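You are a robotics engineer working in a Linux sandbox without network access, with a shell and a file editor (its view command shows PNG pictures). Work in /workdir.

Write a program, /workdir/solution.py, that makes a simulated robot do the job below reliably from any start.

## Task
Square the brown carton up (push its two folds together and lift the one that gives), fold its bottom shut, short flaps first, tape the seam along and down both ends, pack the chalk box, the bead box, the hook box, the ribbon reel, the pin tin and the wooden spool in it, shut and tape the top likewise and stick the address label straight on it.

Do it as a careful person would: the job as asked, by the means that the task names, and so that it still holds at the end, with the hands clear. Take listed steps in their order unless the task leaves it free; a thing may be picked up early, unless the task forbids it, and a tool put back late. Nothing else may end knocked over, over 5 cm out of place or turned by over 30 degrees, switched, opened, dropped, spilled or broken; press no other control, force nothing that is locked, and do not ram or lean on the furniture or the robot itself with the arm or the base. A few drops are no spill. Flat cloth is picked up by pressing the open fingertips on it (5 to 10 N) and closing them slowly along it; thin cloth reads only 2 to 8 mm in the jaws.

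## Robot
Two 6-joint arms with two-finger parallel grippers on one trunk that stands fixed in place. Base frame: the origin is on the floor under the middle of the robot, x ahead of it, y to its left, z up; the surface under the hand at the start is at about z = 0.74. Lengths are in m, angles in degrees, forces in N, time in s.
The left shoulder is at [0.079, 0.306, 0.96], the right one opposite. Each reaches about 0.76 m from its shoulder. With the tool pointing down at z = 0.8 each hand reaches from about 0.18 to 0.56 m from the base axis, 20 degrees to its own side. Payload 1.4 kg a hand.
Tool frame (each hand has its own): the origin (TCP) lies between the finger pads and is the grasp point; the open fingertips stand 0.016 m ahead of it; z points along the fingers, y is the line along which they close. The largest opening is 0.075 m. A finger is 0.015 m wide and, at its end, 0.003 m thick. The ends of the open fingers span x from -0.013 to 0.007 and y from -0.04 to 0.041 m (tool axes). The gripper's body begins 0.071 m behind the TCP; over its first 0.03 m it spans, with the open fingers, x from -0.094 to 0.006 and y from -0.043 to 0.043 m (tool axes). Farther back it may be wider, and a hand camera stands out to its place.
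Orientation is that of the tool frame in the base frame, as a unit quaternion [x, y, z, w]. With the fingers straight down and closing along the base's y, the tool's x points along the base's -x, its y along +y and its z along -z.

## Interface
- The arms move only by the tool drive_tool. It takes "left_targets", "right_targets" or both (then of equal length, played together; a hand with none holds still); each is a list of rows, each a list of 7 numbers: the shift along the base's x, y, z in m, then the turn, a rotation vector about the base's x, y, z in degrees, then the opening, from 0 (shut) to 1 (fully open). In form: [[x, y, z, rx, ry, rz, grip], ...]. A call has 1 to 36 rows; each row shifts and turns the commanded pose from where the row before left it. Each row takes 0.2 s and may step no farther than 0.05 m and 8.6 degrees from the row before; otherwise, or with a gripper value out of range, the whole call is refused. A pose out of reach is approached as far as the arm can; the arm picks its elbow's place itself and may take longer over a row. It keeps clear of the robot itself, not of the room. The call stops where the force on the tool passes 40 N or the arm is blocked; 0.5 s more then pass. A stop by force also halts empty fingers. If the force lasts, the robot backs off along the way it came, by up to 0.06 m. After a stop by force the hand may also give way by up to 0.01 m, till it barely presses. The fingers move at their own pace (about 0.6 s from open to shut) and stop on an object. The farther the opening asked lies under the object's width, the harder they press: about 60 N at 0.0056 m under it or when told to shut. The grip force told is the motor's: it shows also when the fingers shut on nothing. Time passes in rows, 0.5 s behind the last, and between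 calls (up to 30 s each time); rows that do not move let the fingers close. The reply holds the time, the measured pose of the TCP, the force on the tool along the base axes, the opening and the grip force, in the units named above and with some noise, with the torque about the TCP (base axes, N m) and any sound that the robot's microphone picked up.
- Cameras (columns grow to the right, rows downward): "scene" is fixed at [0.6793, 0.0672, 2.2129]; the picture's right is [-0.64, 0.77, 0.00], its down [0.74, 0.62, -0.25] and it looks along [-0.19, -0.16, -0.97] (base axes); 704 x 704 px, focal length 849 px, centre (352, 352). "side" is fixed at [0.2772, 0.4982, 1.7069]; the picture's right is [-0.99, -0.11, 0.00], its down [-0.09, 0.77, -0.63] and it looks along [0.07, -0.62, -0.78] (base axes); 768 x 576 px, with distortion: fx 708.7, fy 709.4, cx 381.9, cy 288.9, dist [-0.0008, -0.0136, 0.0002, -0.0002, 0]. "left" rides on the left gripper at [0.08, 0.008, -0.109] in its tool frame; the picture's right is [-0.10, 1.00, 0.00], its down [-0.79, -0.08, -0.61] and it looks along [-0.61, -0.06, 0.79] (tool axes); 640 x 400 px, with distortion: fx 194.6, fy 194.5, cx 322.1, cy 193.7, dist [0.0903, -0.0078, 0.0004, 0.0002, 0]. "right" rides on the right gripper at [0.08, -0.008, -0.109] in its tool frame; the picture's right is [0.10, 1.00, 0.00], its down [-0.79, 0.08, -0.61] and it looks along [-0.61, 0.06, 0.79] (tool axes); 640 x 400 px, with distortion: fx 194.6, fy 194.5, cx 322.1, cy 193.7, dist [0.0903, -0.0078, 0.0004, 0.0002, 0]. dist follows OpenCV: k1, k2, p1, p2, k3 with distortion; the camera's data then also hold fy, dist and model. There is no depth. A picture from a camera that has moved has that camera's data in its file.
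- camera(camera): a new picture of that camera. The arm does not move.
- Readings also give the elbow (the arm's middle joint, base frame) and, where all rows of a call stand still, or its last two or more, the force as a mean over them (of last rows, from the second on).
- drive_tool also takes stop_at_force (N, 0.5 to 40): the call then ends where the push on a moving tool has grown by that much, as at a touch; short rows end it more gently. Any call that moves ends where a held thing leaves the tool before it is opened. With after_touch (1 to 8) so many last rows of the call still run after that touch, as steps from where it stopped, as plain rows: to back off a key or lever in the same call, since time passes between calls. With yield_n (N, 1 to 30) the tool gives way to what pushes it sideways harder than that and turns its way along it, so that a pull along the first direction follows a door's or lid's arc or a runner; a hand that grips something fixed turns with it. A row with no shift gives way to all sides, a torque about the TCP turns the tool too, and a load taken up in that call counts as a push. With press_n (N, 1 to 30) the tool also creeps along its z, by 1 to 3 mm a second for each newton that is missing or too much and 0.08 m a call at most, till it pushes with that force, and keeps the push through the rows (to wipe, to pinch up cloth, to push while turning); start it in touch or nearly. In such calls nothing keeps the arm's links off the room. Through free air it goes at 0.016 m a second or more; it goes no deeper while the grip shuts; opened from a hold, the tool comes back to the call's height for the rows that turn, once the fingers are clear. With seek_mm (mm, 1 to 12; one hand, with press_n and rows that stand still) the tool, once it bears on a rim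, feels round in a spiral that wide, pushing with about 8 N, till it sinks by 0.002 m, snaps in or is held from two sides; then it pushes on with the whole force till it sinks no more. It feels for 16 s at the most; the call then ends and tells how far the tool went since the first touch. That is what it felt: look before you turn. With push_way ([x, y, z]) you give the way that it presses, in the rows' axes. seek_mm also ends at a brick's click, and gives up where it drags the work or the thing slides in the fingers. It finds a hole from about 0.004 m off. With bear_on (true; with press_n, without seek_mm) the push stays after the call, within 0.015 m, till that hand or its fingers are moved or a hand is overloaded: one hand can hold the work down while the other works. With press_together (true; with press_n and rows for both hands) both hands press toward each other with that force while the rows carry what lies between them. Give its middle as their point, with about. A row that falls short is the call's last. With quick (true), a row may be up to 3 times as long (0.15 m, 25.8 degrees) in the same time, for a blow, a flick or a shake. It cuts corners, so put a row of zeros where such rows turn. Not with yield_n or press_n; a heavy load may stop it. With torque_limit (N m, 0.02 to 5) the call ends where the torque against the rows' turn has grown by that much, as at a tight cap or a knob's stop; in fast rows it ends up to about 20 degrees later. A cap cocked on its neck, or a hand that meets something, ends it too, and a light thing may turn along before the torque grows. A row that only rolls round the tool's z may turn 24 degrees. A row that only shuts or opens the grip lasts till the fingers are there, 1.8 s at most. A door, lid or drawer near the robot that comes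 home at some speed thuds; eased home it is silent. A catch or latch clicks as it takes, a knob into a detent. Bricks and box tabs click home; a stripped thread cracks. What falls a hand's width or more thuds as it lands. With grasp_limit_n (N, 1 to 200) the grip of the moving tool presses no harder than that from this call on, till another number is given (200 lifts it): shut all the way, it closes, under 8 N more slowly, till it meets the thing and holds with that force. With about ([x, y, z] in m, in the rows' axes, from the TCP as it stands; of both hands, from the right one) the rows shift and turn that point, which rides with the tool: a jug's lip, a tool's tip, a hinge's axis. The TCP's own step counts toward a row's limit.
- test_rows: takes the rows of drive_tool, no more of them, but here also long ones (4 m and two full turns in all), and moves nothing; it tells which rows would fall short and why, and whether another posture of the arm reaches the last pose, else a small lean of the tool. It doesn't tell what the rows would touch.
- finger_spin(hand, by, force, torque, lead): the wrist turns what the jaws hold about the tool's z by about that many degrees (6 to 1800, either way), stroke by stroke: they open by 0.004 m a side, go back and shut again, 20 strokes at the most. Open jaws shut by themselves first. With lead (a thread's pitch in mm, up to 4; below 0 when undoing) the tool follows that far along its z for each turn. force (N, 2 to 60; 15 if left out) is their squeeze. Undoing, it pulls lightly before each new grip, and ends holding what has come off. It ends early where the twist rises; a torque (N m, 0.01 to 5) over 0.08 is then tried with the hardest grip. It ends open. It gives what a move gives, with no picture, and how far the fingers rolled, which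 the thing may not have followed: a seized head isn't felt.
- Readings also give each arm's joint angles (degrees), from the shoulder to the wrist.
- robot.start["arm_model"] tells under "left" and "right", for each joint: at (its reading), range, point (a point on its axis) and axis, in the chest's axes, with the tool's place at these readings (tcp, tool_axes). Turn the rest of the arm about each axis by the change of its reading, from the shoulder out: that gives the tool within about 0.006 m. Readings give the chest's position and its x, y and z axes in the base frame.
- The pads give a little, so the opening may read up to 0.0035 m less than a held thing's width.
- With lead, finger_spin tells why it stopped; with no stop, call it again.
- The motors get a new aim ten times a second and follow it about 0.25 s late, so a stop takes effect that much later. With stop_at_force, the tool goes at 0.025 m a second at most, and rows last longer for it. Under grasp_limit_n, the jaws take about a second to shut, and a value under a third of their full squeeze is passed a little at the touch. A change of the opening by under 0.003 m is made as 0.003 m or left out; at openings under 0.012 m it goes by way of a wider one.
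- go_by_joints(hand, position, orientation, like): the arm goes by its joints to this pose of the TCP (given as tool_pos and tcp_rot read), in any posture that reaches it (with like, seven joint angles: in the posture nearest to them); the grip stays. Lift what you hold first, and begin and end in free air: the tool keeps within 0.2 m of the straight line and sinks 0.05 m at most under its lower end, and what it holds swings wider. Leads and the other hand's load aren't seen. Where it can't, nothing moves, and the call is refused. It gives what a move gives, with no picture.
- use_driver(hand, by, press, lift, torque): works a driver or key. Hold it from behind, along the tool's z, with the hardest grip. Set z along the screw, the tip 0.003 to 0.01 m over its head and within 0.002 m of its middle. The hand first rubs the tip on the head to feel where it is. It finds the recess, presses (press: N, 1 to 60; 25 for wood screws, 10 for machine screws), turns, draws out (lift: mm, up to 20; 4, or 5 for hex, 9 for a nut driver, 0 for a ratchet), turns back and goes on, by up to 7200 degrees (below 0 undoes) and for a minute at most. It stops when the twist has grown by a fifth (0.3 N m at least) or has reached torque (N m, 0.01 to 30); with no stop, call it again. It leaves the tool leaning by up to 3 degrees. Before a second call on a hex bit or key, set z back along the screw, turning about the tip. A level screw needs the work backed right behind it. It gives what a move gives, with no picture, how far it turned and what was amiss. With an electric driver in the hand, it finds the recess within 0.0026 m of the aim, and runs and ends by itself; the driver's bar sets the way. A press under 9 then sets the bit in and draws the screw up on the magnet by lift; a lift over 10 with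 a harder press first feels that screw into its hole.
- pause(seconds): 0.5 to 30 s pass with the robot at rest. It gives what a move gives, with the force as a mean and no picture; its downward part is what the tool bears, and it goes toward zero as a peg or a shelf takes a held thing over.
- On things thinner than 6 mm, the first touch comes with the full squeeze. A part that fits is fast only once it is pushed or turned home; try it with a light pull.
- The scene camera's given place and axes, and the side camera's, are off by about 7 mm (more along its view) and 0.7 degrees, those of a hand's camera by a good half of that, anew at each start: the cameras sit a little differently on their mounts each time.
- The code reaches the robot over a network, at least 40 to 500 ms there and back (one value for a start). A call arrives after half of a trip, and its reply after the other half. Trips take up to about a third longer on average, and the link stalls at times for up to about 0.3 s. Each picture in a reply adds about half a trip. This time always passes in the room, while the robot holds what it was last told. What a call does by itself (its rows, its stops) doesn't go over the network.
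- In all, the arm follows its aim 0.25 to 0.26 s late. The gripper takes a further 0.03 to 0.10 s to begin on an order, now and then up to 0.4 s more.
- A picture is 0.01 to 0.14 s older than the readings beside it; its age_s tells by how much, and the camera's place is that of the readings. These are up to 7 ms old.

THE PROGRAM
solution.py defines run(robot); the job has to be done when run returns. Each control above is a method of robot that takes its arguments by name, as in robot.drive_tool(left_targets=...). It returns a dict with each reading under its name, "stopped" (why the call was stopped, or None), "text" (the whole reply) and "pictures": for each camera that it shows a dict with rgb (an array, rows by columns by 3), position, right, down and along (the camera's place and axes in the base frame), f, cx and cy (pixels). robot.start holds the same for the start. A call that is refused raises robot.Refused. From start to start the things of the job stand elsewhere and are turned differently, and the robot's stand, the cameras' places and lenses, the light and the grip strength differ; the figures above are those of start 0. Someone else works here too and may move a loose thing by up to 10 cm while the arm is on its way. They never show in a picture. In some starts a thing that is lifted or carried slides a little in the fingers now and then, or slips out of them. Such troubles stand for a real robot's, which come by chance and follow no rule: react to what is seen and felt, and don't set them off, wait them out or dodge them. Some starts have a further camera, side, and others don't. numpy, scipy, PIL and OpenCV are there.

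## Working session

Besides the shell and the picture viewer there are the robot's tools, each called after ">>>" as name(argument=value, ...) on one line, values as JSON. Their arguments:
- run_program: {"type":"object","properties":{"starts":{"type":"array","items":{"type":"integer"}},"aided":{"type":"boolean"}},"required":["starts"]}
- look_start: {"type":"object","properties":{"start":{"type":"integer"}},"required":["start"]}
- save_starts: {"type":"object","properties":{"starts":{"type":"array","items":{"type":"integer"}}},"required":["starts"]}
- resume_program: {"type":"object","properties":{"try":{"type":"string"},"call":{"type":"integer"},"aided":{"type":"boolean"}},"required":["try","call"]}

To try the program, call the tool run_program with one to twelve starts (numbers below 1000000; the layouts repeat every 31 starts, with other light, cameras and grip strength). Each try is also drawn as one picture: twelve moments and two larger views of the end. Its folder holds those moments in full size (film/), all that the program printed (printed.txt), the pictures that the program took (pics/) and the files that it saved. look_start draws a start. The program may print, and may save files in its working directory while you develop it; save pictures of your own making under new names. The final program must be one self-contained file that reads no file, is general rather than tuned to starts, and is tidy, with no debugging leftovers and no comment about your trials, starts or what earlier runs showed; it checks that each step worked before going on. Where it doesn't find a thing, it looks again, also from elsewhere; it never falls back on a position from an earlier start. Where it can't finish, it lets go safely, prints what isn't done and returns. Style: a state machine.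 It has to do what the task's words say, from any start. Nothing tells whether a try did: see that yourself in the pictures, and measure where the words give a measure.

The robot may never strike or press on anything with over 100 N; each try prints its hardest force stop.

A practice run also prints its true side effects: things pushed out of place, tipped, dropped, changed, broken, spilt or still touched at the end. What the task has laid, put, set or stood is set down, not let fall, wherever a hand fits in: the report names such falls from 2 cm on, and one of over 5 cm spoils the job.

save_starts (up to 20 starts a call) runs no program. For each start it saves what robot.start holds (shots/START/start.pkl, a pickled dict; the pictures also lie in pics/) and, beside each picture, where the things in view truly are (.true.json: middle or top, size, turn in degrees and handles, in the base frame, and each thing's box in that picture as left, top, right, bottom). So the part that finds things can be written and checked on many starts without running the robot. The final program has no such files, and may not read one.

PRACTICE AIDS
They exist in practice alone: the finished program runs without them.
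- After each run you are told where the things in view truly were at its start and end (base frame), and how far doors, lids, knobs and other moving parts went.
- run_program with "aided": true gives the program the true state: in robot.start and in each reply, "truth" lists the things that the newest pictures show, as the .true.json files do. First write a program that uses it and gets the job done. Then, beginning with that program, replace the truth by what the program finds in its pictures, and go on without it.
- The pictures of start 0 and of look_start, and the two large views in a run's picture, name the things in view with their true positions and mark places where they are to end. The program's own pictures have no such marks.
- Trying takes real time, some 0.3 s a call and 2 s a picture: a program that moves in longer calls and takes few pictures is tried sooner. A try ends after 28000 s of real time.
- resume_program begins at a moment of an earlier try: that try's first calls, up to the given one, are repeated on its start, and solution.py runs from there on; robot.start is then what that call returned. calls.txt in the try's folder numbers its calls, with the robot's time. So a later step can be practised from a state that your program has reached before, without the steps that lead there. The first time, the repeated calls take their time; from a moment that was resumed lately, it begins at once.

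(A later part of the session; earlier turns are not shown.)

>>> run_program(starts=[199,230,205,206,207,208,209,210,211,212,213,214])

```text
start 199: the program ran to its end; ended at 1517 s after 887 calls; force stops 0; side effects: none; picture: runs/137_start199/film.png
truly, at the start (base frame, m): brown carton middle [0.478, -0.051, 0.742], turned -93.0 degrees; chalk box middle [0.445, 0.13, 0.752], turned 64.0 degrees; brown carton inside top [0.433, -0.048, 0.818], turned -93.0 degrees; bead box middle [0.318, 0.271, 0.757], turned -11.0 degrees; hook box middle [0.529, 0.133, 0.75], turned -121.0 degrees; ribbon reel middle [0.405, 0.274, 0.754], turned -13.0 degrees; pin tin middle [0.368, 0.158, 0.753], turned 74.0 degrees; wooden spool middle [0.616, 0.264, 0.76], turned 104.0 degrees; address label middle [0.648, 0.136, 0.815], turned -81.0 degrees; spool rod middle [0.424, 0.354, 0.794], turned -94.0 degrees; cone holder middle [0.331, 0.356, 0.757], turned -94.0 degrees; spool rod middle [0.466, 0.351, 0.794], turned -94.0 degrees; brown carton front bottom flap middle [0.389, -0.046, 0.742], turned to 0.0 degrees (shut 90.0, open 0.0); brown carton left bottom flap middle [0.395, -0.011, 0.748], turned to 0.0 degrees (shut 90.0, open 0.0); spool rod middle [0.508, 0.348, 0.794], turned -94.0 degrees; cone holder middle [0.335, 0.416, 0.757], turned -94.0 degrees
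truly, at the end (base frame, m): brown carton middle [0.531, -0.171, 0.792], turned -54.0 degrees; chalk box middle [0.534, -0.245, 0.759], turned 122.0 degrees; bead box middle [0.501, -0.19, 0.76], turned 123.0 degrees; ribbon reel middle [0.425, -0.19, 0.761], turned 23.0 degrees; pin tin middle [0.483, -0.274, 0.76], turned -157.0 degrees; wooden spool middle [0.455, -0.235, 0.764], turned 147.0 degrees; address label middle [0.449, -0.24, 0.845], turned -145.0 degrees; spool rod middle [0.424, 0.354, 0.794], turned -94.0 degrees; cone holder middle [0.335, 0.416, 0.757], turned -94.0 degrees; cone holder middle [0.331, 0.356, 0.757], turned -94.0 degrees; spool rod middle [0.466, 0.351, 0.794], turned -94.0 degrees; cone holder middle [0.339, 0.476, 0.757], turned -94.0 degrees; cone holder middle [0.344, 0.536, 0.757], turned -94.0 degrees; spool rod middle [0.508, 0.348, 0.794], turned -94.0 degrees; spool rod middle [0.549, 0.345, 0.794], turned -94.0 degrees; rod block middle [0.518, 0.347, 0.754], turned -94.0 degrees
truly, parts that move: brown carton front bottom flap turns from 90 (shut) to 0 (open) degrees: 0 at the start, -3.7 to 90.3 on the way, 90 at the end; brown carton left bottom flap turns from 90 (shut) to 0 (open) degrees: 0 at the start, -0.9 to 164.9 on the way, 89.7 at the end; brown carton left wall turns from 90 (shut) to 0 (open) degrees: 2 at the start, 2 to 90.5 on the way, 88.5 at the end; brown carton back bottom flap turns from 90 (shut) to 0 (open) degrees: 0 at the start, -1.7 to 90.3 on the way, 90 at the end; brown carton back wall turns from 90 (shut) to 0 (open) degrees: 178 at the start, 89.5 to 178 on the way, 91.5 at the end; brown carton left top flap turns from 90 (shut) to 0 (open) degrees: 0 at the start, 0 to 146.6 on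 the way, 90 at the end; brown carton front top flap turns from 90 (shut) to 0 (open) degrees: 0 at the start, -1.5 to 90.3 on the way, 90.2 at the end; brown carton right bottom flap turns from 90 (shut) to 0 (open) degrees: -0 at the start, -0.4 to 165.8 on the way, 89.7 at the end
Done.

start 230: the program ran to its end; ended at 1490 s after 883 calls; force stops 0; side effects: none; picture: runs/137_start230/film.png
truly, at the start (base frame, m): brown carton middle [0.478, -0.051, 0.742], turned -93.0 degrees; chalk box middle [0.445, 0.13, 0.752], turned 64.0 degrees; brown carton inside top [0.433, -0.048, 0.818], turned -93.0 degrees; bead box middle [0.318, 0.271, 0.757], turned -11.0 degrees; hook box middle [0.529, 0.133, 0.75], turned -121.0 degrees; ribbon reel middle [0.405, 0.274, 0.754], turned -13.0 degrees; pin tin middle [0.368, 0.158, 0.753], turned 74.0 degrees; wooden spool middle [0.616, 0.264, 0.76], turned 104.0 degrees; address label middle [0.648, 0.136, 0.815], turned -81.0 degrees; spool rod middle [0.424, 0.354, 0.794], turned -94.0 degrees; brown carton front bottom flap middle [0.389, -0.046, 0.742], turned to 0.0 degrees (shut 90.0, open 0.0); brown carton left bottom flap middle [0.395, -0.011, 0.748], turned to 0.0 degrees (shut 90.0, open 0.0); spool rod middle [0.466, 0.351, 0.794], turned -94.0 degrees; cone holder middle [0.331, 0.356, 0.757], turned -94.0 degrees; brown carton back bottom flap middle [0.381, -0.195, 0.751], turned to 0.0 degrees (shut 90.0, open 0.0); spool rod middle [0.508, 0.348, 0.794], turned -94.0 degrees
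truly, at the end (base frame, m): brown carton middle [0.539, -0.154, 0.792], turned -56.0 degrees; chalk box middle [0.541, -0.224, 0.759], turned 117.0 degrees; brown carton inside top [0.476, -0.197, 0.748], turned -56.0 degrees; bead box middle [0.511, -0.171, 0.76], turned 122.0 degrees; hook box middle [0.47, -0.122, 0.757], turned -54.0 degrees; ribbon reel middle [0.432, -0.166, 0.761], turned -113.0 degrees; pin tin middle [0.486, -0.248, 0.76], turned 64.0 degrees; wooden spool middle [0.46, -0.213, 0.764], turned 160.0 degrees; address label middle [0.451, -0.216, 0.845], turned -146.0 degrees; spool rod middle [0.424, 0.354, 0.794], turned -94.0 degrees; cone holder middle [0.335, 0.416, 0.757], turned -94.0 degrees; spool rod middle [0.466, 0.351, 0.794], turned -94.0 degrees; cone holder middle [0.331, 0.356, 0.757], turned -94.0 degrees; cone holder middle [0.339, 0.476, 0.757], turned -94.0 degrees; cone holder middle [0.344, 0.536, 0.757], turned -94.0 degrees; spool rod middle [0.508, 0.348, 0.794], turned -94.0 degrees
truly, parts that move: brown carton front bottom flap turns from 90 (shut) to 0 (open) degrees: 0 at the start, -3.9 to 90.3 on the way, 90 at the end; brown carton left bottom flap turns from 90 (shut) to 0 (open) degrees: 0 at the start, -2.3 to 161.6 on the way, 89.7 at the end; brown carton back bottom flap turns from 90 (shut) to 0 (open) degrees: 0 at the start, -2.1 to 90.3 on the way, 90 at the end; brown carton left wall turns from 90 (shut) to 0 (open) degrees: 2 at the start, 2 to 90.3 on the way, 88.3 at the end; brown carton back wall turns from 90 (shut) to 0 (open) degrees: 178 at the start, 89.7 to 178 on the way, 91.7 at the end; brown carton left top flap turns from 90 (shut) to 0 (open) degrees: 0 at the start, 0 to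 146.6 on the way, 90 at the end; brown carton front top flap turns from 90 (shut) to 0 (open) degrees: 0 at the start, -0.8 to 90.3 on the way, 90.2 at the end; brown carton back top flap turns from 90 (shut) to 0 (open) degrees: 0 at the start, -1.3 to 90.3 on the way, 90.3 at the end
Done.

start 205: the program ran to its end; ended at 1530 s after 843 calls; force stops 0; side effects: none; picture: runs/137_start205/film.png
truly, at the start (base frame, m): brown carton middle [0.406, -0.128, 0.742], turned -87.0 degrees; chalk box middle [0.458, 0.04, 0.752], turned 20.0 degrees; brown carton inside top [0.362, -0.13, 0.818], turned -87.0 degrees; bead box middle [0.36, 0.038, 0.757], turned -97.0 degrees; hook box middle [0.566, -0.001, 0.75], turned 10.0 degrees; ribbon reel middle [0.281, 0.199, 0.754], turned -128.0 degrees; pin tin middle [0.261, 0.011, 0.753], turned 7.0 degrees; wooden spool middle [0.427, 0.21, 0.76], turned -134.0 degrees; address label middle [0.575, 0.129, 0.815], turned -87.0 degrees; cone holder middle [0.261, 0.471, 0.757], turned -87.0 degrees; cone holder middle [0.264, 0.411, 0.757], turned -87.0 degrees; brown carton front bottom flap middle [0.318, -0.132, 0.742], turned to 0.0 degrees (shut 90.0, open 0.0); brown carton left bottom flap middle [0.32, -0.097, 0.748], turned to 0.0 degrees (shut 90.0, open 0.0); cone holder middle [0.267, 0.351, 0.757], turned -87.0 degrees; brown carton back bottom flap middle [0.324, -0.282, 0.751], turned to 0.0 degrees (shut 90.0, open 0.0); spool rod middle [0.362, 0.3, 0.794], turned -87.0 degrees
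truly, at the end (base frame, m): brown carton middle [0.574, -0.142, 0.792], turned -47.0 degrees; chalk box middle [0.586, -0.209, 0.759], turned 124.0 degrees; brown carton inside top [0.518, -0.194, 0.748], turned -47.0 degrees; bead box middle [0.546, -0.162, 0.76], turned -52.0 degrees; hook box middle [0.502, -0.118, 0.757], turned -40.0 degrees; ribbon reel middle [0.47, -0.166, 0.761], turned -138.0 degrees; pin tin middle [0.534, -0.243, 0.76], turned 158.0 degrees; wooden spool middle [0.501, -0.21, 0.764], turned -14.0 degrees; address label middle [0.502, -0.223, 0.845], turned -137.0 degrees; spool rod middle [0.362, 0.3, 0.794], turned -87.0 degrees; spool rod middle [0.404, 0.302, 0.794], turned -87.0 degrees; cone holder middle [0.264, 0.411, 0.757], turned -87.0 degrees; spool rod middle [0.446, 0.304, 0.794], turned -87.0 degrees; cone holder middle [0.267, 0.351, 0.757], turned -87.0 degrees; cone holder middle [0.261, 0.471, 0.757], turned -87.0 degrees; thread mast middle [0.544, 0.308, 0.85], turned -87.0 degrees
truly, parts that move: brown carton front bottom flap turns from 90 (shut) to 0 (open) degrees: 0 at the start, -5.2 to 90.3 on the way, 90 at the end; brown carton left bottom flap turns from 90 (shut) to 0 (open) degrees: 0 at the start, -1.8 to 163.9 on the way, 89.7 at the end; brown carton back bottom flap turns from 90 (shut) to 0 (open) degrees: 0 at the start, -2.1 to 90.3 on the way, 90 at the end; brown carton left wall turns from 90 (shut) to 0 (open) degrees: 2 at the start, 2 to 90.3 on the way, 88.3 at the end; brown carton back wall turns from 90 (shut) to 0 (open) degrees: 178 at the start, 88.7 to 178 on the way, 91.7 at the end; brown carton left top flap turns from 90 (shut) to 0 (open) degrees: 0 at the start, -0.4 to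 146.5 on the way, 90 at the end; brown carton front top flap turns from 90 (shut) to 0 (open) degrees: 0 at the start, -0.7 to 90.3 on the way, 90.2 at the end; brown carton back top flap turns from 90 (shut) to 0 (open) degrees: 0 at the start, -2 to 90.4 on the way, 90.3 at the end
Done.

start 206: the program ran to its end; ended at 516 s after 237 calls; force stops 0; side effects: none; picture: runs/137_start206/film.png
truly, at the start (base frame, m): brown carton middle [0.434, -0.304, 0.742], turned -83.0 degrees; chalk box middle [0.377, -0.077, 0.752], turned 72.0 degrees; brown carton inside top [0.39, -0.31, 0.818], turned -83.0 degrees; bead box middle [0.5, -0.135, 0.757], turned 103.0 degrees; hook box middle [0.453, 0.055, 0.75], turned 10.0 degrees; ribbon reel middle [0.25, 0.123, 0.754], turned 52.0 degrees; pin tin middle [0.335, 0.068, 0.753], turned -117.0 degrees; wooden spool middle [0.367, -0.147, 0.76], turned 89.0 degrees; address label middle [0.571, 0.019, 0.815], turned -90.0 degrees; cone holder middle [0.292, 0.376, 0.757], turned -93.0 degrees; cone holder middle [0.289, 0.316, 0.757], turned -93.0 degrees; felt pad middle [0.296, 0.452, 0.744], turned -93.0 degrees; thread guide bar middle [0.382, 0.412, 0.746], turned -93.0 degrees; cone holder middle [0.287, 0.256, 0.757], turned -93.0 degrees; spool rod middle [0.377, 0.197, 0.794], turned -93.0 degrees; felt pad middle [0.3, 0.535, 0.744], turned -93.0 degrees
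truly, at the end (base frame, m): brown carton middle [0.434, -0.304, 0.742], turned -83.0 degrees; chalk box middle [0.377, -0.077, 0.752], turned 72.0 degrees; brown carton inside top [0.39, -0.31, 0.818], turned -83.0 degrees; bead box middle [0.5, -0.135, 0.757], turned 103.0 degrees; hook box middle [0.453, 0.055, 0.75], turned 10.0 degrees; ribbon reel middle [0.25, 0.123, 0.754], turned 52.0 degrees; pin tin middle [0.335, 0.068, 0.753], turned -117.0 degrees; wooden spool middle [0.367, -0.147, 0.76], turned 89.0 degrees; address label middle [0.571, 0.019, 0.815], turned -90.0 degrees; cone holder middle [0.292, 0.376, 0.757], turned -93.0 degrees; felt pad middle [0.296, 0.452, 0.744], turned -93.0 degrees; cone holder middle [0.289, 0.316, 0.757], turned -93.0 degrees; thread guide bar middle [0.382, 0.412, 0.746], turned -93.0 degrees; felt pad middle [0.3, 0.535, 0.744], turned -93.0 degrees; cone holder middle [0.287, 0.256, 0.757], turned -93.0 degrees; spool rod middle [0.377, 0.197, 0.794], turned -93.0 degrees
truly, parts that move: brown carton front bottom flap turns from 90 (shut) to 0 (open) degrees: 0 at the start, 0 to 0 on the way, 0 at the end; brown carton left bottom flap turns from 90 (shut) to 0 (open) degrees: 0 at the start, 0 to 0 on the way, 0 at the end; brown carton left wall turns from 90 (shut) to 0 (open) degrees: 2 at the start, 2 to 2 on the way, 2 at the end; brown carton back bottom flap turns from 90 (shut) to 0 (open) degrees: 0 at the start, 0 to 0 on the way, 0 at the end; brown carton back wall turns from 90 (shut) to 0 (open) degrees: 178 at the start, 178 to 178 on the way, 178 at the end; brown carton left top flap turns from 90 (shut) to 0 (open) degrees: 0 at the start, 0 to 0 on the way, 0 at the end; brown carton front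 top flap turns from 90 (shut) to 0 (open) degrees: 0 at the start, 0 to 0 on the way, 0 at the end; brown carton back top flap turns from 90 (shut) to 0 (open) degrees: 0 at the start, 0 to 0 on the way, 0 at the end
Trouble in survey: the views of the carton do not agree
Trouble in survey: the views of the carton do not agree
Trouble in survey: the carton moved while it was measured
Trouble in survey: the carton moved while it was measured
Trouble in survey: the views of the carton do not agree
Trouble in survey: the views of the carton do not agree
Trouble in survey: the views of the carton do not agree
Trouble in survey: the views of the carton do not agree
Trouble in survey: the views of the carton do not agree
Not done: shutting and taping the bottom, packing the chalk box, packing the bead box, packing the hook box, packing the ribbon reel, packing the pin tin, packing the wooden spool, shutting and taping the top, sticking the label on, tidying up.

start 207: the program ran to its end; ended at 1623 s after 895 calls; force stops 0; side effects: none; picture: runs/137_start207/film.png
truly, at the start (base frame, m): brown carton middle [0.502, -0.206, 0.742], turned -112.0 degrees; chalk box middle [0.463, 0.06, 0.752], turned -64.0 degrees; brown carton inside top [0.461, -0.189, 0.818], turned -112.0 degrees; bead box middle [0.631, -0.053, 0.757], turned -173.0 degrees; hook box middle [0.579, 0.151, 0.75], turned 12.0 degrees; ribbon reel middle [0.341, 0.057, 0.754], turned 161.0 degrees; pin tin middle [0.423, 0.137, 0.753], turned 176.0 degrees; wooden spool middle [0.347, -0.057, 0.76], turned 43.0 degrees; address label middle [0.681, 0.094, 0.815], turned -77.0 degrees; cone holder middle [0.349, 0.397, 0.757], turned -88.0 degrees; felt pad middle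 [0.346, 0.473, 0.744], turned -88.0 degrees; brown carton front bottom flap middle [0.42, -0.173, 0.742], turned to 0.0 degrees (shut 90.0, open 0.0); cone holder middle [0.351, 0.337, 0.757], turned -88.0 degrees; brown carton left bottom flap middle [0.437, -0.142, 0.748], turned to 0.0 degrees (shut 90.0, open 0.0); brown carton back bottom flap middle [0.364, -0.312, 0.751], turned to 0.0 degrees (shut 90.0, open 0.0); felt pad middle [0.342, 0.556, 0.744], turned -88.0 degrees
truly, at the end (base frame, m): brown carton middle [0.532, -0.17, 0.792], turned -53.0 degrees; chalk box middle [0.54, -0.239, 0.759], turned -63.0 degrees; brown carton inside top [0.471, -0.216, 0.748], turned -53.0 degrees; bead box middle [0.501, -0.185, 0.76], turned -53.0 degrees; hook box middle [0.462, -0.14, 0.757], turned 133.0 degrees; wooden spool middle [0.454, -0.233, 0.764], turned 128.0 degrees; address label middle [0.452, -0.24, 0.845], turned -143.0 degrees; cone holder middle [0.349, 0.397, 0.757], turned -88.0 degrees; cone holder middle [0.351, 0.337, 0.757], turned -88.0 degrees; felt pad middle [0.346, 0.473, 0.744], turned -88.0 degrees; thread guide bar middle [0.435, 0.441, 0.746], turned -88.0 degrees; felt pad middle [0.342, 0.556, 0.744], turned -88.0 degrees; spool rod middle [0.449, 0.226, 0.794], turned -88.0 degrees; brown carton back top flap middle [0.444, -0.244, 0.843], turned to 90.3 degrees (shut 90.0, open 0.0); cone holder middle [0.356, 0.218, 0.757], turned -88.0 degrees; spool rod middle [0.491, 0.228, 0.794], turned -88.0 degrees
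truly, parts that move: brown carton front bottom flap turns from 90 (shut) to 0 (open) degrees: 0 at the start, -6 to 90.3 on the way, 90 at the end; brown carton left bottom flap turns from 90 (shut) to 0 (open) degrees: 0 at the start, -1.4 to 164.7 on the way, 89.7 at the end; brown carton back bottom flap turns from 90 (shut) to 0 (open) degrees: 0 at the start, -2.1 to 90.3 on the way, 90 at the end; brown carton left wall turns from 90 (shut) to 0 (open) degrees: 2 at the start, 2 to 90.7 on the way, 88 at the end; brown carton back wall turns from 90 (shut) to 0 (open) degrees: 178 at the start, 89.3 to 178 on the way, 92 at the end; brown carton left top flap turns from 90 (shut) to 0 (open) degrees: 0 at the start, 0 to 146.6 on the way, 90 at the end; brown carton front top flap turns from 90 (shut) to 0 (open) degrees: 0 at the start, -0.7 to 90.3 on the way, 90.2 at the end; brown carton back top flap turns from 90 (shut) to 0 (open) degrees: 0 at the start, -1.2 to 90.3 on the way, 90.3 at the end
Trouble in clear_bench: the bead box is not where it was seen
Trouble in clear_bench: the bead box is not where it was seen
Trouble in tape: the tape has not taken hold
Done.

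start 208: the program ran to its end; ended at 1581 s after 889 calls; force stops 0; side effects: none; picture: runs/137_start208/film.png
truly, at the start (base frame, m): brown carton middle [0.388, -0.175, 0.742], turned -74.0 degrees; chalk box middle [0.297, -0.015, 0.752], turned -29.0 degrees; brown carton inside top [0.346, -0.188, 0.818], turned -74.0 degrees; bead box middle [0.551, 0.206, 0.757], turned 179.0 degrees; hook box middle [0.462, 0.036, 0.75], turned -81.0 degrees; ribbon reel middle [0.457, 0.123, 0.754], turned -24.0 degrees; pin tin middle [0.344, 0.075, 0.753], turned -123.0 degrees; wooden spool middle [0.573, -0.02, 0.76], turned -58.0 degrees; address label middle [0.577, 0.097, 0.815], turned -84.0 degrees; brown carton left wall middle [0.378, -0.142, 0.748], turned to 2.0 degrees (shut 90.0, open 0.0); brown carton left bottom flap middle [0.297, -0.166, 0.748], turned to 0.0 degrees (shut 90.0, open 0.0); brown carton front bottom flap middle [0.303, -0.2, 0.742], turned to 0.0 degrees (shut 90.0, open 0.0); spool rod middle [0.354, 0.254, 0.794], turned -84.0 degrees; spool rod middle [0.396, 0.258, 0.794], turned -84.0 degrees; brown carton left top flap middle [0.46, -0.117, 0.748], turned to 0.0 degrees (shut 90.0, open 0.0); brown carton front top flap middle [0.474, -0.15, 0.742], turned to 0.0 degrees (shut 90.0, open 0.0)
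truly, at the end (base frame, m): brown carton middle [0.557, -0.19, 0.792], turned -52.0 degrees; chalk box middle [0.566, -0.264, 0.759], turned 120.0 degrees; brown carton inside top [0.496, -0.237, 0.748], turned -52.0 degrees; bead box middle [0.521, -0.217, 0.76], turned 126.0 degrees; hook box middle [0.487, -0.163, 0.757], turned -43.0 degrees; ribbon reel middle [0.449, -0.214, 0.761], turned -53.0 degrees; address label middle [0.473, -0.253, 0.845], turned -142.0 degrees; spool rod middle [0.354, 0.254, 0.794], turned -84.0 degrees; cone holder middle [0.242, 0.417, 0.757], turned -84.0 degrees; cone holder middle [0.249, 0.358, 0.757], turned -84.0 degrees; spool rod middle [0.396, 0.258, 0.794], turned -84.0 degrees; thread guide bar middle [0.325, 0.467, 0.746], turned -84.0 degrees; spool rod middle [0.437, 0.263, 0.794], turned -84.0 degrees; cone holder middle [0.255, 0.298, 0.757], turned -84.0 degrees; felt pad middle [0.234, 0.493, 0.744], turned -84.0 degrees; thread mast middle [0.535, 0.273, 0.85], turned -84.0 degrees
truly, parts that move: brown carton left wall turns from 90 (shut) to 0 (open) degrees: 2 at the start, 2 to 90.2 on the way, 88.2 at the end; brown carton left bottom flap turns from 90 (shut) to 0 (open) degrees: 0 at the start, -0.8 to 165.5 on the way, 89.7 at the end; brown carton front bottom flap turns from 90 (shut) to 0 (open) degrees: 0 at the start, -4.1 to 90.4 on the way, 90 at the end; brown carton left top flap turns from 90 (shut) to 0 (open) degrees: 0 at the start, 0 to 146.6 on the way, 90 at the end; brown carton front top flap turns from 90 (shut) to 0 (open) degrees: 0 at the start, -1.4 to 90.3 on the way, 90.2 at the end; brown carton back wall turns from 90 (shut) to 0 (open) degrees: 178 at the start, 89.8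 to 178 on the way, 91.8 at the end; brown carton back top flap turns from 90 (shut) to 0 (open) degrees: 0 at the start, -0.4 to 90.3 on the way, 90.3 at the end; brown carton back bottom flap turns from 90 (shut) to 0 (open) degrees: 0 at the start, -1.6 to 90.3 on the way, 90 at the end
Trouble in fetch: the fingers missed the pin tin
Done.

start 209: the program ran to its end; ended at 2186 s after 1052 calls; force stops 1, the hardest at 42 N; side effects: none; picture: runs/137_start209/film.png
truly, at the start (base frame, m): brown carton middle [0.438, -0.199, 0.742], turned -82.0 degrees; chalk box middle [0.273, -0.028, 0.752], turned -43.0 degrees; brown carton inside top [0.394, -0.206, 0.818], turned -82.0 degrees; bead box middle [0.57, -0.027, 0.757], turned 166.0 degrees; hook box middle [0.414, 0.108, 0.75], turned 7.0 degrees; ribbon reel middle [0.327, 0.162, 0.754], turned 151.0 degrees; pin tin middle [0.356, -0.003, 0.753], turned 164.0 degrees; wooden spool middle [0.502, 0.126, 0.76], turned 105.0 degrees; address label middle [0.579, 0.086, 0.815], turned -91.0 degrees; brown carton front bottom flap middle [0.351, -0.212, 0.742], turned to 0.0 degrees (shut 90.0, open 0.0); cone holder middle [0.307, 0.438, 0.757], turned -93.0 degrees; brown carton left bottom flap middle [0.349, -0.177, 0.748], turned to 0.0 degrees (shut 90.0, open 0.0); cone holder middle [0.304, 0.378, 0.757], turned -93.0 degrees; brown carton back bottom flap middle [0.373, -0.36, 0.751], turned to 0.0 degrees (shut 90.0, open 0.0); cone holder middle [0.301, 0.318, 0.757], turned -93.0 degrees; brown carton left wall middle [0.433, -0.164, 0.748], turned to 2.0 degrees (shut 90.0, open 0.0)
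truly, at the end (base frame, m): brown carton middle [0.541, -0.168, 0.792], turned -52.0 degrees; chalk box middle [0.548, -0.239, 0.759], turned 116.0 degrees; brown carton inside top [0.48, -0.215, 0.748], turned -52.0 degrees; bead box middle [0.511, -0.187, 0.76], turned -49.0 degrees; hook box middle [0.47, -0.142, 0.757], turned -43.0 degrees; ribbon reel middle [0.433, -0.182, 0.761], turned 142.0 degrees; pin tin middle [0.497, -0.268, 0.76], turned 158.0 degrees; wooden spool middle [0.461, -0.231, 0.764], turned -138.0 degrees; address label middle [0.456, -0.235, 0.845], turned -143.0 degrees; cone holder middle [0.307, 0.438, 0.757], turned -93.0 degrees; cone holder middle [0.304, 0.378, 0.757], turned -93.0 degrees; spool rod middle [0.391, 0.258, 0.794], turned -93.0 degrees; cone holder middle [0.301, 0.318, 0.757], turned -93.0 degrees; felt pad middle [0.311, 0.513, 0.744], turned -93.0 degrees; spool rod middle [0.433, 0.256, 0.794], turned -93.0 degrees; thread guide bar middle [0.397, 0.473, 0.746], turned -93.0 degrees
truly, parts that move: brown carton front bottom flap turns from 90 (shut) to 0 (open) degrees: 0 at the start, -4.4 to 90.4 on the way, 90 at the end; brown carton left bottom flap turns from 90 (shut) to 0 (open) degrees: 0 at the start, -1.9 to 166 on the way, 89.7 at the end; brown carton back bottom flap turns from 90 (shut) to 0 (open) degrees: 0 at the start, -6.6 to 90.1 on the way, 90 at the end; brown carton left wall turns from 90 (shut) to 0 (open) degrees: 2 at the start, 2 to 89.7 on the way, 88.3 at the end; brown carton back wall turns from 90 (shut) to 0 (open) degrees: 178 at the start, 90 to 178 on the way, 91.7 at the end; brown carton left top flap turns from 90 (shut) to 0 (open) degrees: 0 at the start, -1.6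 to 146.6 on the way, 89.9 at the end; brown carton front top flap turns from 90 (shut) to 0 (open) degrees: 0 at the start, -0.9 to 90.3 on the way, 90.2 at the end; brown carton back top flap turns from 90 (shut) to 0 (open) degrees: 0 at the start, -1.5 to 90.3 on the way, 90.2 at the end
Trouble in tape: stopped in row 1 (right hand): the held thing left the tool; the commanded pose is now the measured one
Trouble in take_gun: stopped in row 1 (right hand): the force on the tool passed its limit at 42 N (the readings are from after the stop); the commanded pose is now the measured one
Trouble in tape: stopped in row 17 (right hand): the held thing left the tool; the commanded pose is now the measured one
Trouble in tape: the tape has not taken hold
Trouble in fetch: stopped in row 6 (right hand): the held thing left the tool; the commanded pose is now the measured one
Done.

start 210: the program ran to its end; ended at 1824 s after 883 calls; force stops 0; side effects: none; picture: runs/137_start210/film.png
truly, at the start (base frame, m): chalk box middle [0.473, 0.191, 0.752], turned -30.0 degrees; brown carton inside top [0.498, -0.057, 0.818], turned -108.0 degrees; bead box middle [0.384, 0.11, 0.757], turned 6.0 degrees; hook box middle [0.597, 0.138, 0.75], turned 56.0 degrees; ribbon reel middle [0.361, 0.212, 0.754], turned 114.0 degrees; pin tin middle [0.365, -0.018, 0.753], turned 108.0 degrees; wooden spool middle [0.614, 0.239, 0.76], turned -125.0 degrees; address label middle [0.707, 0.122, 0.815], turned -127.0 degrees; cone holder middle [0.383, 0.321, 0.757], turned -94.0 degrees; brown carton back bottom flap middle [0.409, -0.186, 0.751], turned to 0.0 degrees (shut 90.0, open 0.0); spool rod middle [0.476, 0.32, 0.794], turned -94.0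 degrees; brown carton right bottom flap middle [0.402, -0.22, 0.744], turned to -0.0 degrees (shut 90.0, open 0.0); brown carton front bottom flap middle [0.456, -0.043, 0.742], turned to 0.0 degrees (shut 90.0, open 0.0); cone holder middle [0.387, 0.381, 0.757], turned -94.0 degrees; spool rod middle [0.518, 0.317, 0.794], turned -94.0 degrees; brown carton left bottom flap middle [0.471, -0.011, 0.748], turned to 0.0 degrees (shut 90.0, open 0.0)
truly, at the end (base frame, m): brown carton middle [0.539, -0.133, 0.792], turned -51.0 degrees; chalk box middle [0.549, -0.205, 0.759], turned 121.0 degrees; bead box middle [0.512, -0.155, 0.76], turned -56.0 degrees; hook box middle [0.466, -0.108, 0.757], turned 131.0 degrees; ribbon reel middle [0.433, -0.158, 0.761], turned -114.0 degrees; pin tin middle [0.495, -0.236, 0.76], turned 117.0 degrees; wooden spool middle [0.466, -0.201, 0.764], turned 110.0 degrees; address label middle [0.462, -0.209, 0.845], turned -138.0 degrees; cone holder middle [0.387, 0.381, 0.757], turned -94.0 degrees; cone holder middle [0.391, 0.441, 0.757], turned -94.0 degrees; cone holder middle [0.383, 0.321, 0.757], turned -94.0 degrees; cone holder middle [0.395, 0.501, 0.757], turned -94.0 degrees; spool rod middle [0.476, 0.32, 0.794], turned -94.0 degrees; spool rod middle [0.518, 0.317, 0.794], turned -94.0 degrees; brown carton back top flap middle [0.453, -0.211, 0.843], turned to 90.3 degrees (shut 90.0, open 0.0); felt pad middle [0.4, 0.577, 0.744], turned -94.0 degrees
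truly, parts that move: brown carton back bottom flap turns from 90 (shut) to 0 (open) degrees: 0 at the start, -2 to 90 on the way, 90 at the end; brown carton right bottom flap turns from 90 (shut) to 0 (open) degrees: -0 at the start, -1.1 to 164 on the way, 89.7 at the end; brown carton front bottom flap turns from 90 (shut) to 0 (open) degrees: 0 at the start, -4.3 to 90.3 on the way, 90 at the end; brown carton left bottom flap turns from 90 (shut) to 0 (open) degrees: 0 at the start, -0.3 to 163.6 on the way, 89.7 at the end; brown carton back wall turns from 90 (shut) to 0 (open) degrees: 178 at the start, 90.1 to 178 on the way, 92.3 at the end; brown carton left wall turns from 90 (shut) to 0 (open) degrees: 2 at the start, 2 to 89.9 on the way, 87.7 at the end; brown carton left top flap turns from 90 (shut) to 0 (open) degrees: 0 at the start, 0 to 146.5 on the way, 90 at the end; brown carton front top flap turns from 90 (shut) to 0 (open) degrees: 0 at the start, -1.5 to 90.3 on the way, 90.2 at the end
Trouble in fetch: stopped in row 8 (right hand): the held thing left the tool; the commanded pose is now the measured one
Trouble in fetch: stopped in row 10 (left hand): the held thing left the tool; the commanded pose is now the measured one
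Done.

start 211: the program ran to its end; ended at 1543 s after 942 calls; force stops 0; side effects: none; picture: runs/137_start211/film.png
truly, at the start (base frame, m): brown carton middle [0.489, -0.055, 0.742], turned -66.0 degrees; chalk box middle [0.451, 0.167, 0.752], turned -71.0 degrees; brown carton inside top [0.448, -0.073, 0.818], turned -66.0 degrees; bead box middle [0.582, 0.135, 0.757], turned 122.0 degrees; hook box middle [0.48, 0.274, 0.75], turned 143.0 degrees; ribbon reel middle [0.356, 0.239, 0.754], turned 36.0 degrees; pin tin middle [0.681, 0.046, 0.753], turned -151.0 degrees; wooden spool middle [0.404, 0.338, 0.76], turned -3.0 degrees; address label middle [0.632, 0.291, 0.815], turned -55.0 degrees; brown carton left bottom flap middle [0.397, -0.058, 0.748], turned to 0.0 degrees (shut 90.0, open 0.0); cone holder middle [0.316, 0.518, 0.757], turned -83.0 degrees; cone holder middle [0.323, 0.458, 0.757], turned -83.0 degrees; brown carton front bottom flap middle [0.408, -0.092, 0.742], turned to 0.0 degrees (shut 90.0, open 0.0); cone holder middle [0.309, 0.577, 0.757], turned -83.0 degrees; cone holder middle [0.33, 0.399, 0.757], turned -83.0 degrees; spool rod middle [0.422, 0.414, 0.794], turned -83.0 degrees
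truly, at the end (base frame, m): brown carton middle [0.607, -0.096, 0.792], turned -43.0 degrees; chalk box middle [0.627, -0.163, 0.759], turned 131.0 degrees; brown carton inside top [0.555, -0.153, 0.748], turned -43.0 degrees; bead box middle [0.584, -0.122, 0.76], turned -47.0 degrees; hook box middle [0.532, -0.081, 0.757], turned 142.0 degrees; ribbon reel middle [0.506, -0.134, 0.761], turned -159.0 degrees; pin tin middle [0.58, -0.204, 0.76], turned 165.0 degrees; wooden spool middle [0.541, -0.168, 0.764], turned 130.0 degrees; address label middle [0.542, -0.18, 0.845], turned -134.0 degrees; spool rod middle [0.422, 0.414, 0.794], turned -83.0 degrees; spool rod middle [0.464, 0.419, 0.794], turned -83.0 degrees; cone holder middle [0.33, 0.399, 0.757], turned -83.0 degrees; cone holder middle [0.323, 0.458, 0.757], turned -83.0 degrees; cone holder middle [0.316, 0.518, 0.757], turned -83.0 degrees; spool rod middle [0.505, 0.424, 0.794], turned -83.0 degrees; cone holder middle [0.309, 0.577, 0.757], turned -83.0 degrees
truly, parts that move: brown carton left bottom flap turns from 90 (shut) to 0 (open) degrees: 0 at the start, -0.5 to 163.5 on the way, 89.7 at the end; brown carton front bottom flap turns from 90 (shut) to 0 (open) degrees: 0 at the start, -4.5 to 90.3 on the way, 90 at the end; brown carton left wall turns from 90 (shut) to 0 (open) degrees: 2 at the start, 2 to 90.2 on the way, 88.8 at the end; brown carton left top flap turns from 90 (shut) to 0 (open) degrees: 0 at the start, 0 to 146.5 on the way, 90 at the end; brown carton front top flap turns from 90 (shut) to 0 (open) degrees: 0 at the start, -4 to 90.3 on the way, 90.2 at the end; brown carton back bottom flap turns from 90 (shut) to 0 (open) degrees: 0 at the start, -2.3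 to 90.3 on the way, 90 at the end; brown carton back wall turns from 90 (shut) to 0 (open) degrees: 178 at the start, 89.8 to 178 on the way, 91.2 at the end; brown carton back top flap turns from 90 (shut) to 0 (open) degrees: 0 at the start, 0 to 90.3 on the way, 90.3 at the end
Trouble in square: there is no room to square the carton
Done.

start 212: the program ran to its end; ended at 953 s after 450 calls; force stops 0; side effects: np carton back is still touched; picture: runs/137_start212/film.png
truly, at the start (base frame, m): brown carton middle [0.514, -0.123, 0.742], turned -71.0 degrees; chalk box middle [0.561, 0.165, 0.752], turned -84.0 degrees; brown carton inside top [0.472, -0.137, 0.818], turned -71.0 degrees; bead box middle [0.672, 0.031, 0.757], turned 155.0 degrees; hook box middle [0.406, 0.134, 0.75], turned -99.0 degrees; ribbon reel middle [0.476, 0.052, 0.754], turned 141.0 degrees; pin tin middle [0.384, 0.023, 0.753], turned -94.0 degrees; wooden spool middle [0.425, 0.269, 0.76], turned -8.0 degrees; address label middle [0.646, 0.175, 0.815], turned -88.0 degrees; brown carton left bottom flap middle [0.422, -0.117, 0.748], turned to 0.0 degrees (shut 90.0, open 0.0); brown carton front bottom flap middle [0.43, -0.151, 0.742], turned to 0.0 degrees (shut 90.0, open 0.0); brown carton back bottom flap middle [0.478, -0.293, 0.751], turned to 0.0 degrees (shut 90.0, open 0.0); brown carton left wall middle [0.503, -0.089, 0.748], turned to 2.0 degrees (shut 90.0, open 0.0); cone holder middle [0.398, 0.32, 0.757], turned -92.0 degrees; brown carton back wall middle [0.562, -0.265, 0.751], turned to 178.0 degrees (shut 90.0, open 0.0); spool rod middle [0.491, 0.322, 0.794], turned -92.0 degrees
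truly, at the end (base frame, m): brown carton middle [0.29, -0.224, 0.732], turned -90.0 degrees; chalk box middle [0.561, 0.165, 0.752], turned -84.0 degrees; bead box middle [0.672, 0.031, 0.757], turned 155.0 degrees; hook box middle [0.406, 0.134, 0.75], turned -99.0 degrees; ribbon reel middle [0.476, 0.052, 0.754], turned 141.0 degrees; pin tin middle [0.384, 0.023, 0.753], turned -94.0 degrees; wooden spool middle [0.425, 0.269, 0.76], turned -8.0 degrees; address label middle [0.646, 0.175, 0.815], turned -88.0 degrees; brown carton back top flap middle [0.275, -0.226, 0.909], turned to 0.9 degrees (shut 90.0, open 0.0); cone holder middle [0.403, 0.44, 0.757], turned -92.0 degrees; cone holder middle [0.4, 0.38, 0.757], turned -92.0 degrees; cone holder middle [0.405, 0.5, 0.757], turned -92.0 degrees; spool rod middle [0.491, 0.322, 0.794], turned -92.0 degrees; cone holder middle [0.398, 0.32, 0.757], turned -92.0 degrees; brown carton right top flap middle [0.316, -0.336, 0.847], turned to 0.0 degrees (shut 90.0, open 0.0); brown carton back wall middle [0.202, -0.227, 0.858], turned to 92.6 degrees (shut 90.0, open 0.0)
truly, parts that move: brown carton left bottom flap turns from 90 (shut) to 0 (open) degrees: 0 at the start, -1 to 166.8 on the way, 89.7 at the end; brown carton front bottom flap turns from 90 (shut) to 0 (open) degrees: 0 at the start, -5.2 to 90.3 on the way, 89.9 at the end; brown carton back bottom flap turns from 90 (shut) to 0 (open) degrees: 0 at the start, -2.2 to 90.3 on the way, 90 at the end; brown carton left wall turns from 90 (shut) to 0 (open) degrees: 2 at the start, 2 to 90.2 on the way, 87.4 at the end; brown carton back wall turns from 90 (shut) to 0 (open) degrees: 178 at the start, 89.8 to 178 on the way, 92.6 at the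 end; brown carton left top flap turns from 90 (shut) to 0 (open) degrees: 0 at the start, 0 to 0.1 on the way, 0.1 at the end; brown carton front top flap turns from 90 (shut) to 0 (open) degrees: 0 at the start, 0 to 0.5 on the way, 0.4 at the end; brown carton back top flap turns from 90 (shut) to 0 (open) degrees: 0 at the start, 0 to 0.9 on the way, 0.9 at the end
Trouble in lay_on_side: the carton has not swung over
Trouble in lay_on_side: there is no room to turn the carton over
Trouble in lay_on_side: there is no room to turn the carton over
Trouble in lay_on_side: there is no room to turn the carton over
Trouble in lay_on_side: right hand out of reach, approached as far as the arm can: row 3 (row 3: joint 6 at its end (1 is at the shoulder); short by 0.006 m and 2.0 degrees)
Trouble in lay_on_side: the carton does not look as it should
Trouble in lay_on_side: the carton does not look as it should
Trouble in lay_on_side: the carton does not look as it should
Trouble in lay_on_side: the carton does not look as it should
Not done: packing the chalk box, packing the bead box, packing the hook box, packing the ribbon reel, packing the pin tin, packing the wooden spool, shutting and taping the top, sticking the label on, tidying up.

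start 213: the program ran to its end; ended at 2239 s after 984 calls; force stops 0; side effects: none; picture: runs/137_start213/film.png
truly, at the start (base frame, m): brown carton middle [0.375, -0.284, 0.742], turned -80.0 degrees; chalk box middle [0.374, -0.006, 0.752], turned -87.0 degrees; brown carton inside top [0.331, -0.292, 0.818], turned -80.0 degrees; bead box middle [0.617, -0.08, 0.757], turned 79.0 degrees; hook box middle [0.275, -0.058, 0.75], turned -86.0 degrees; ribbon reel middle [0.357, 0.083, 0.754], turned 62.0 degrees; pin tin middle [0.604, 0.063, 0.753], turned 79.0 degrees; wooden spool middle [0.474, 0.105, 0.76], turned -60.0 degrees; address label middle [0.486, -0.062, 0.815], turned -85.0 degrees; cone holder middle [0.293, 0.362, 0.757], turned -92.0 degrees; brown carton left bottom flap middle [0.285, -0.265, 0.748], turned to 0.0 degrees (shut 90.0, open 0.0); cone holder middle [0.291, 0.302, 0.757], turned -92.0 degrees; brown carton front bottom flap middle [0.287, -0.3, 0.742], turned to 0.0 degrees (shut 90.0, open 0.0); felt pad middle [0.296, 0.438, 0.744], turned -92.0 degrees; thread guide bar middle [0.382, 0.399, 0.746], turned -92.0 degrees; brown carton left wall middle [0.368, -0.25, 0.748], turned to 2.0 degrees (shut 90.0, open 0.0)
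truly, at the end (base frame, m): brown carton middle [0.521, -0.265, 0.792], turned -59.0 degrees; chalk box middle [0.521, -0.336, 0.759], turned -64.0 degrees; brown carton inside top [0.455, -0.305, 0.748], turned -59.0 degrees; bead box middle [0.493, -0.281, 0.76], turned -61.0 degrees; hook box middle [0.455, -0.233, 0.757], turned 125.0 degrees; ribbon reel middle [0.411, -0.268, 0.761], turned -155.0 degrees; pin tin middle [0.464, -0.361, 0.76], turned -38.0 degrees; wooden spool middle [0.437, -0.32, 0.764], turned -91.0 degrees; address label middle [0.419, -0.321, 0.845], turned -148.0 degrees; cone holder middle [0.293, 0.362, 0.757], turned -92.0 degrees; felt pad middle [0.296, 0.438, 0.744], turned -92.0 degrees; thread guide bar middle [0.382, 0.399, 0.746], turned -92.0 degrees; cone holder middle [0.291, 0.302, 0.757], turned -92.0 degrees; felt pad middle [0.299, 0.521, 0.744], turned -92.0 degrees; brown carton back top flap middle [0.424, -0.327, 0.843], turned to 90.2 degrees (shut 90.0, open 0.0); brown carton left top flap middle [0.418, -0.243, 0.839], turned to 89.9 degrees (shut 90.0, open 0.0)
truly, parts that move: brown carton left bottom flap turns from 90 (shut) to 0 (open) degrees: 0 at the start, 0 to 164.4 on the way, 89.7 at the end; brown carton front bottom flap turns from 90 (shut) to 0 (open) degrees: 0 at the start, -4.3 to 90.3 on the way, 90 at the end; brown carton left wall turns from 90 (shut) to 0 (open) degrees: 2 at the start, 2 to 89.9 on the way, 89 at the end; brown carton back bottom flap turns from 90 (shut) to 0 (open) degrees: 0 at the start, -9.6 to 90.3 on the way, 90 at the end; brown carton back wall turns from 90 (shut) to 0 (open) degrees: 178 at the start, 90.1 to 178 on the way, 91 at the end; brown carton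 left top flap turns from 90 (shut) to 0 (open) degrees: 0 at the start, 0 to 146.5 on the way, 89.9 at the end; brown carton front top flap turns from 90 (shut) to 0 (open) degrees: 0 at the start, -7.5 to 90.3 on the way, 90.2 at the end; brown carton back top flap turns from 90 (shut) to 0 (open) degrees: 0 at the start, 0 to 90.3 on the way, 90.2 at the end
Trouble in tape: stopped in row 28 (right hand): the held thing left the tool; the commanded pose is now the measured one
Trouble in stand: there is no room to stand the carton up
Trouble in fetch: stopped in row 8 (right hand): the held thing left the tool; the commanded pose is now the measured one
Trouble in stow: stopped in row 1 (right hand): the held thing left the tool; the commanded pose is now the measured one
Trouble in tape: there is no room to hold the carton
Done.

start 214: the program ran to its end; ended at 1410 s after 863 calls; force stops 0; side effects: none; picture: runs/137_start214/film.png
truly, at the start (base frame, m): brown carton middle [0.476, -0.207, 0.742], turned -66.0 degrees; chalk box middle [0.339, 0.045, 0.752], turned 93.0 degrees; brown carton inside top [0.435, -0.225, 0.818], turned -66.0 degrees; bead box middle [0.415, -0.009, 0.757], turned -103.0 degrees; hook box middle [0.484, 0.094, 0.75], turned 86.0 degrees; ribbon reel middle [0.412, 0.152, 0.754], turned -164.0 degrees; pin tin middle [0.562, 0.046, 0.753], turned 38.0 degrees; wooden spool middle [0.664, -0.184, 0.76], turned 0.0 degrees; address label middle [0.676, 0.03, 0.815], turned -79.0 degrees; brown carton left bottom flap middle [0.384, -0.209, 0.748], turned to 0.0 degrees (shut 90.0, open 0.0); brown carton front bottom flap middle [0.395, -0.243, 0.742], turned to 0.0 degrees (shut 90.0, open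 0.0); cone holder middle [0.401, 0.426, 0.757], turned -96.0 degrees; cone holder middle [0.395, 0.367, 0.757], turned -96.0 degrees; cone holder middle [0.389, 0.307, 0.757], turned -96.0 degrees; brown carton left wall middle [0.462, -0.175, 0.748], turned to 2.0 degrees (shut 90.0, open 0.0); felt pad middle [0.408, 0.502, 0.744], turned -96.0 degrees
truly, at the end (base frame, m): brown carton middle [0.552, -0.172, 0.792], turned -52.0 degrees; chalk box middle [0.556, -0.243, 0.759], turned 123.0 degrees; brown carton inside top [0.491, -0.219, 0.748], turned -52.0 degrees; bead box middle [0.525, -0.192, 0.76], turned 128.0 degrees; hook box middle [0.48, -0.15, 0.757], turned -44.0 degrees; ribbon reel middle [0.442, -0.195, 0.761], turned -68.0 degrees; pin tin middle [0.507, -0.277, 0.76], turned -19.0 degrees; wooden spool middle [0.474, -0.235, 0.764], turned -128.0 degrees; address label middle [0.467, -0.239, 0.845], turned -143.0 degrees; cone holder middle [0.401, 0.426, 0.757], turned -96.0 degrees; cone holder middle [0.395, 0.367, 0.757], turned -96.0 degrees; cone holder middle [0.389, 0.307, 0.757], turned -96.0 degrees; cone holder middle [0.382, 0.247, 0.757], turned -96.0 degrees; spool rod middle [0.476, 0.243, 0.794], turned -96.0 degrees; thread guide bar middle [0.492, 0.457, 0.746], turned -96.0 degrees; brown carton back top flap middle [0.463, -0.246, 0.843], turned to 90.3 degrees (shut 90.0, open 0.0)
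truly, parts that move: brown carton left bottom flap turns from 90 (shut) to 0 (open) degrees: 0 at the start, -1.4 to 166 on the way, 89.7 at the end; brown carton front bottom flap turns from 90 (shut) to 0 (open) degrees: 0 at the start, -3.8 to 90.3 on the way, 90 at the end; brown carton left wall turns from 90 (shut) to 0 (open) degrees: 2 at the start, 2 to 89.6 on the way, 88.4 at the end; brown carton left top flap turns from 90 (shut) to 0 (open) degrees: 0 at the start, -0.6 to 146.5 on the way, 89.9 at the end; brown carton front top flap turns from 90 (shut) to 0 (open) degrees: 0 at the start, -1.5 to 90.3 on the way, 90.2 at the end; brown carton back bottom flap turns from 90 (shut) to 0 (open) degrees: 0 at the start, -6.6 to 90.3 on the way, 90 at the end; brown carton back wall turns from 90 (shut) to 0 (open) degrees: 178 at the start, 90.2 to 178 on the way, 91.6 at the end; brown carton right bottom flap turns from 90 (shut) to 0 (open) degrees: -0 at the start, -1.1 to 163 on the way, 89.7 at the end
Done.
```

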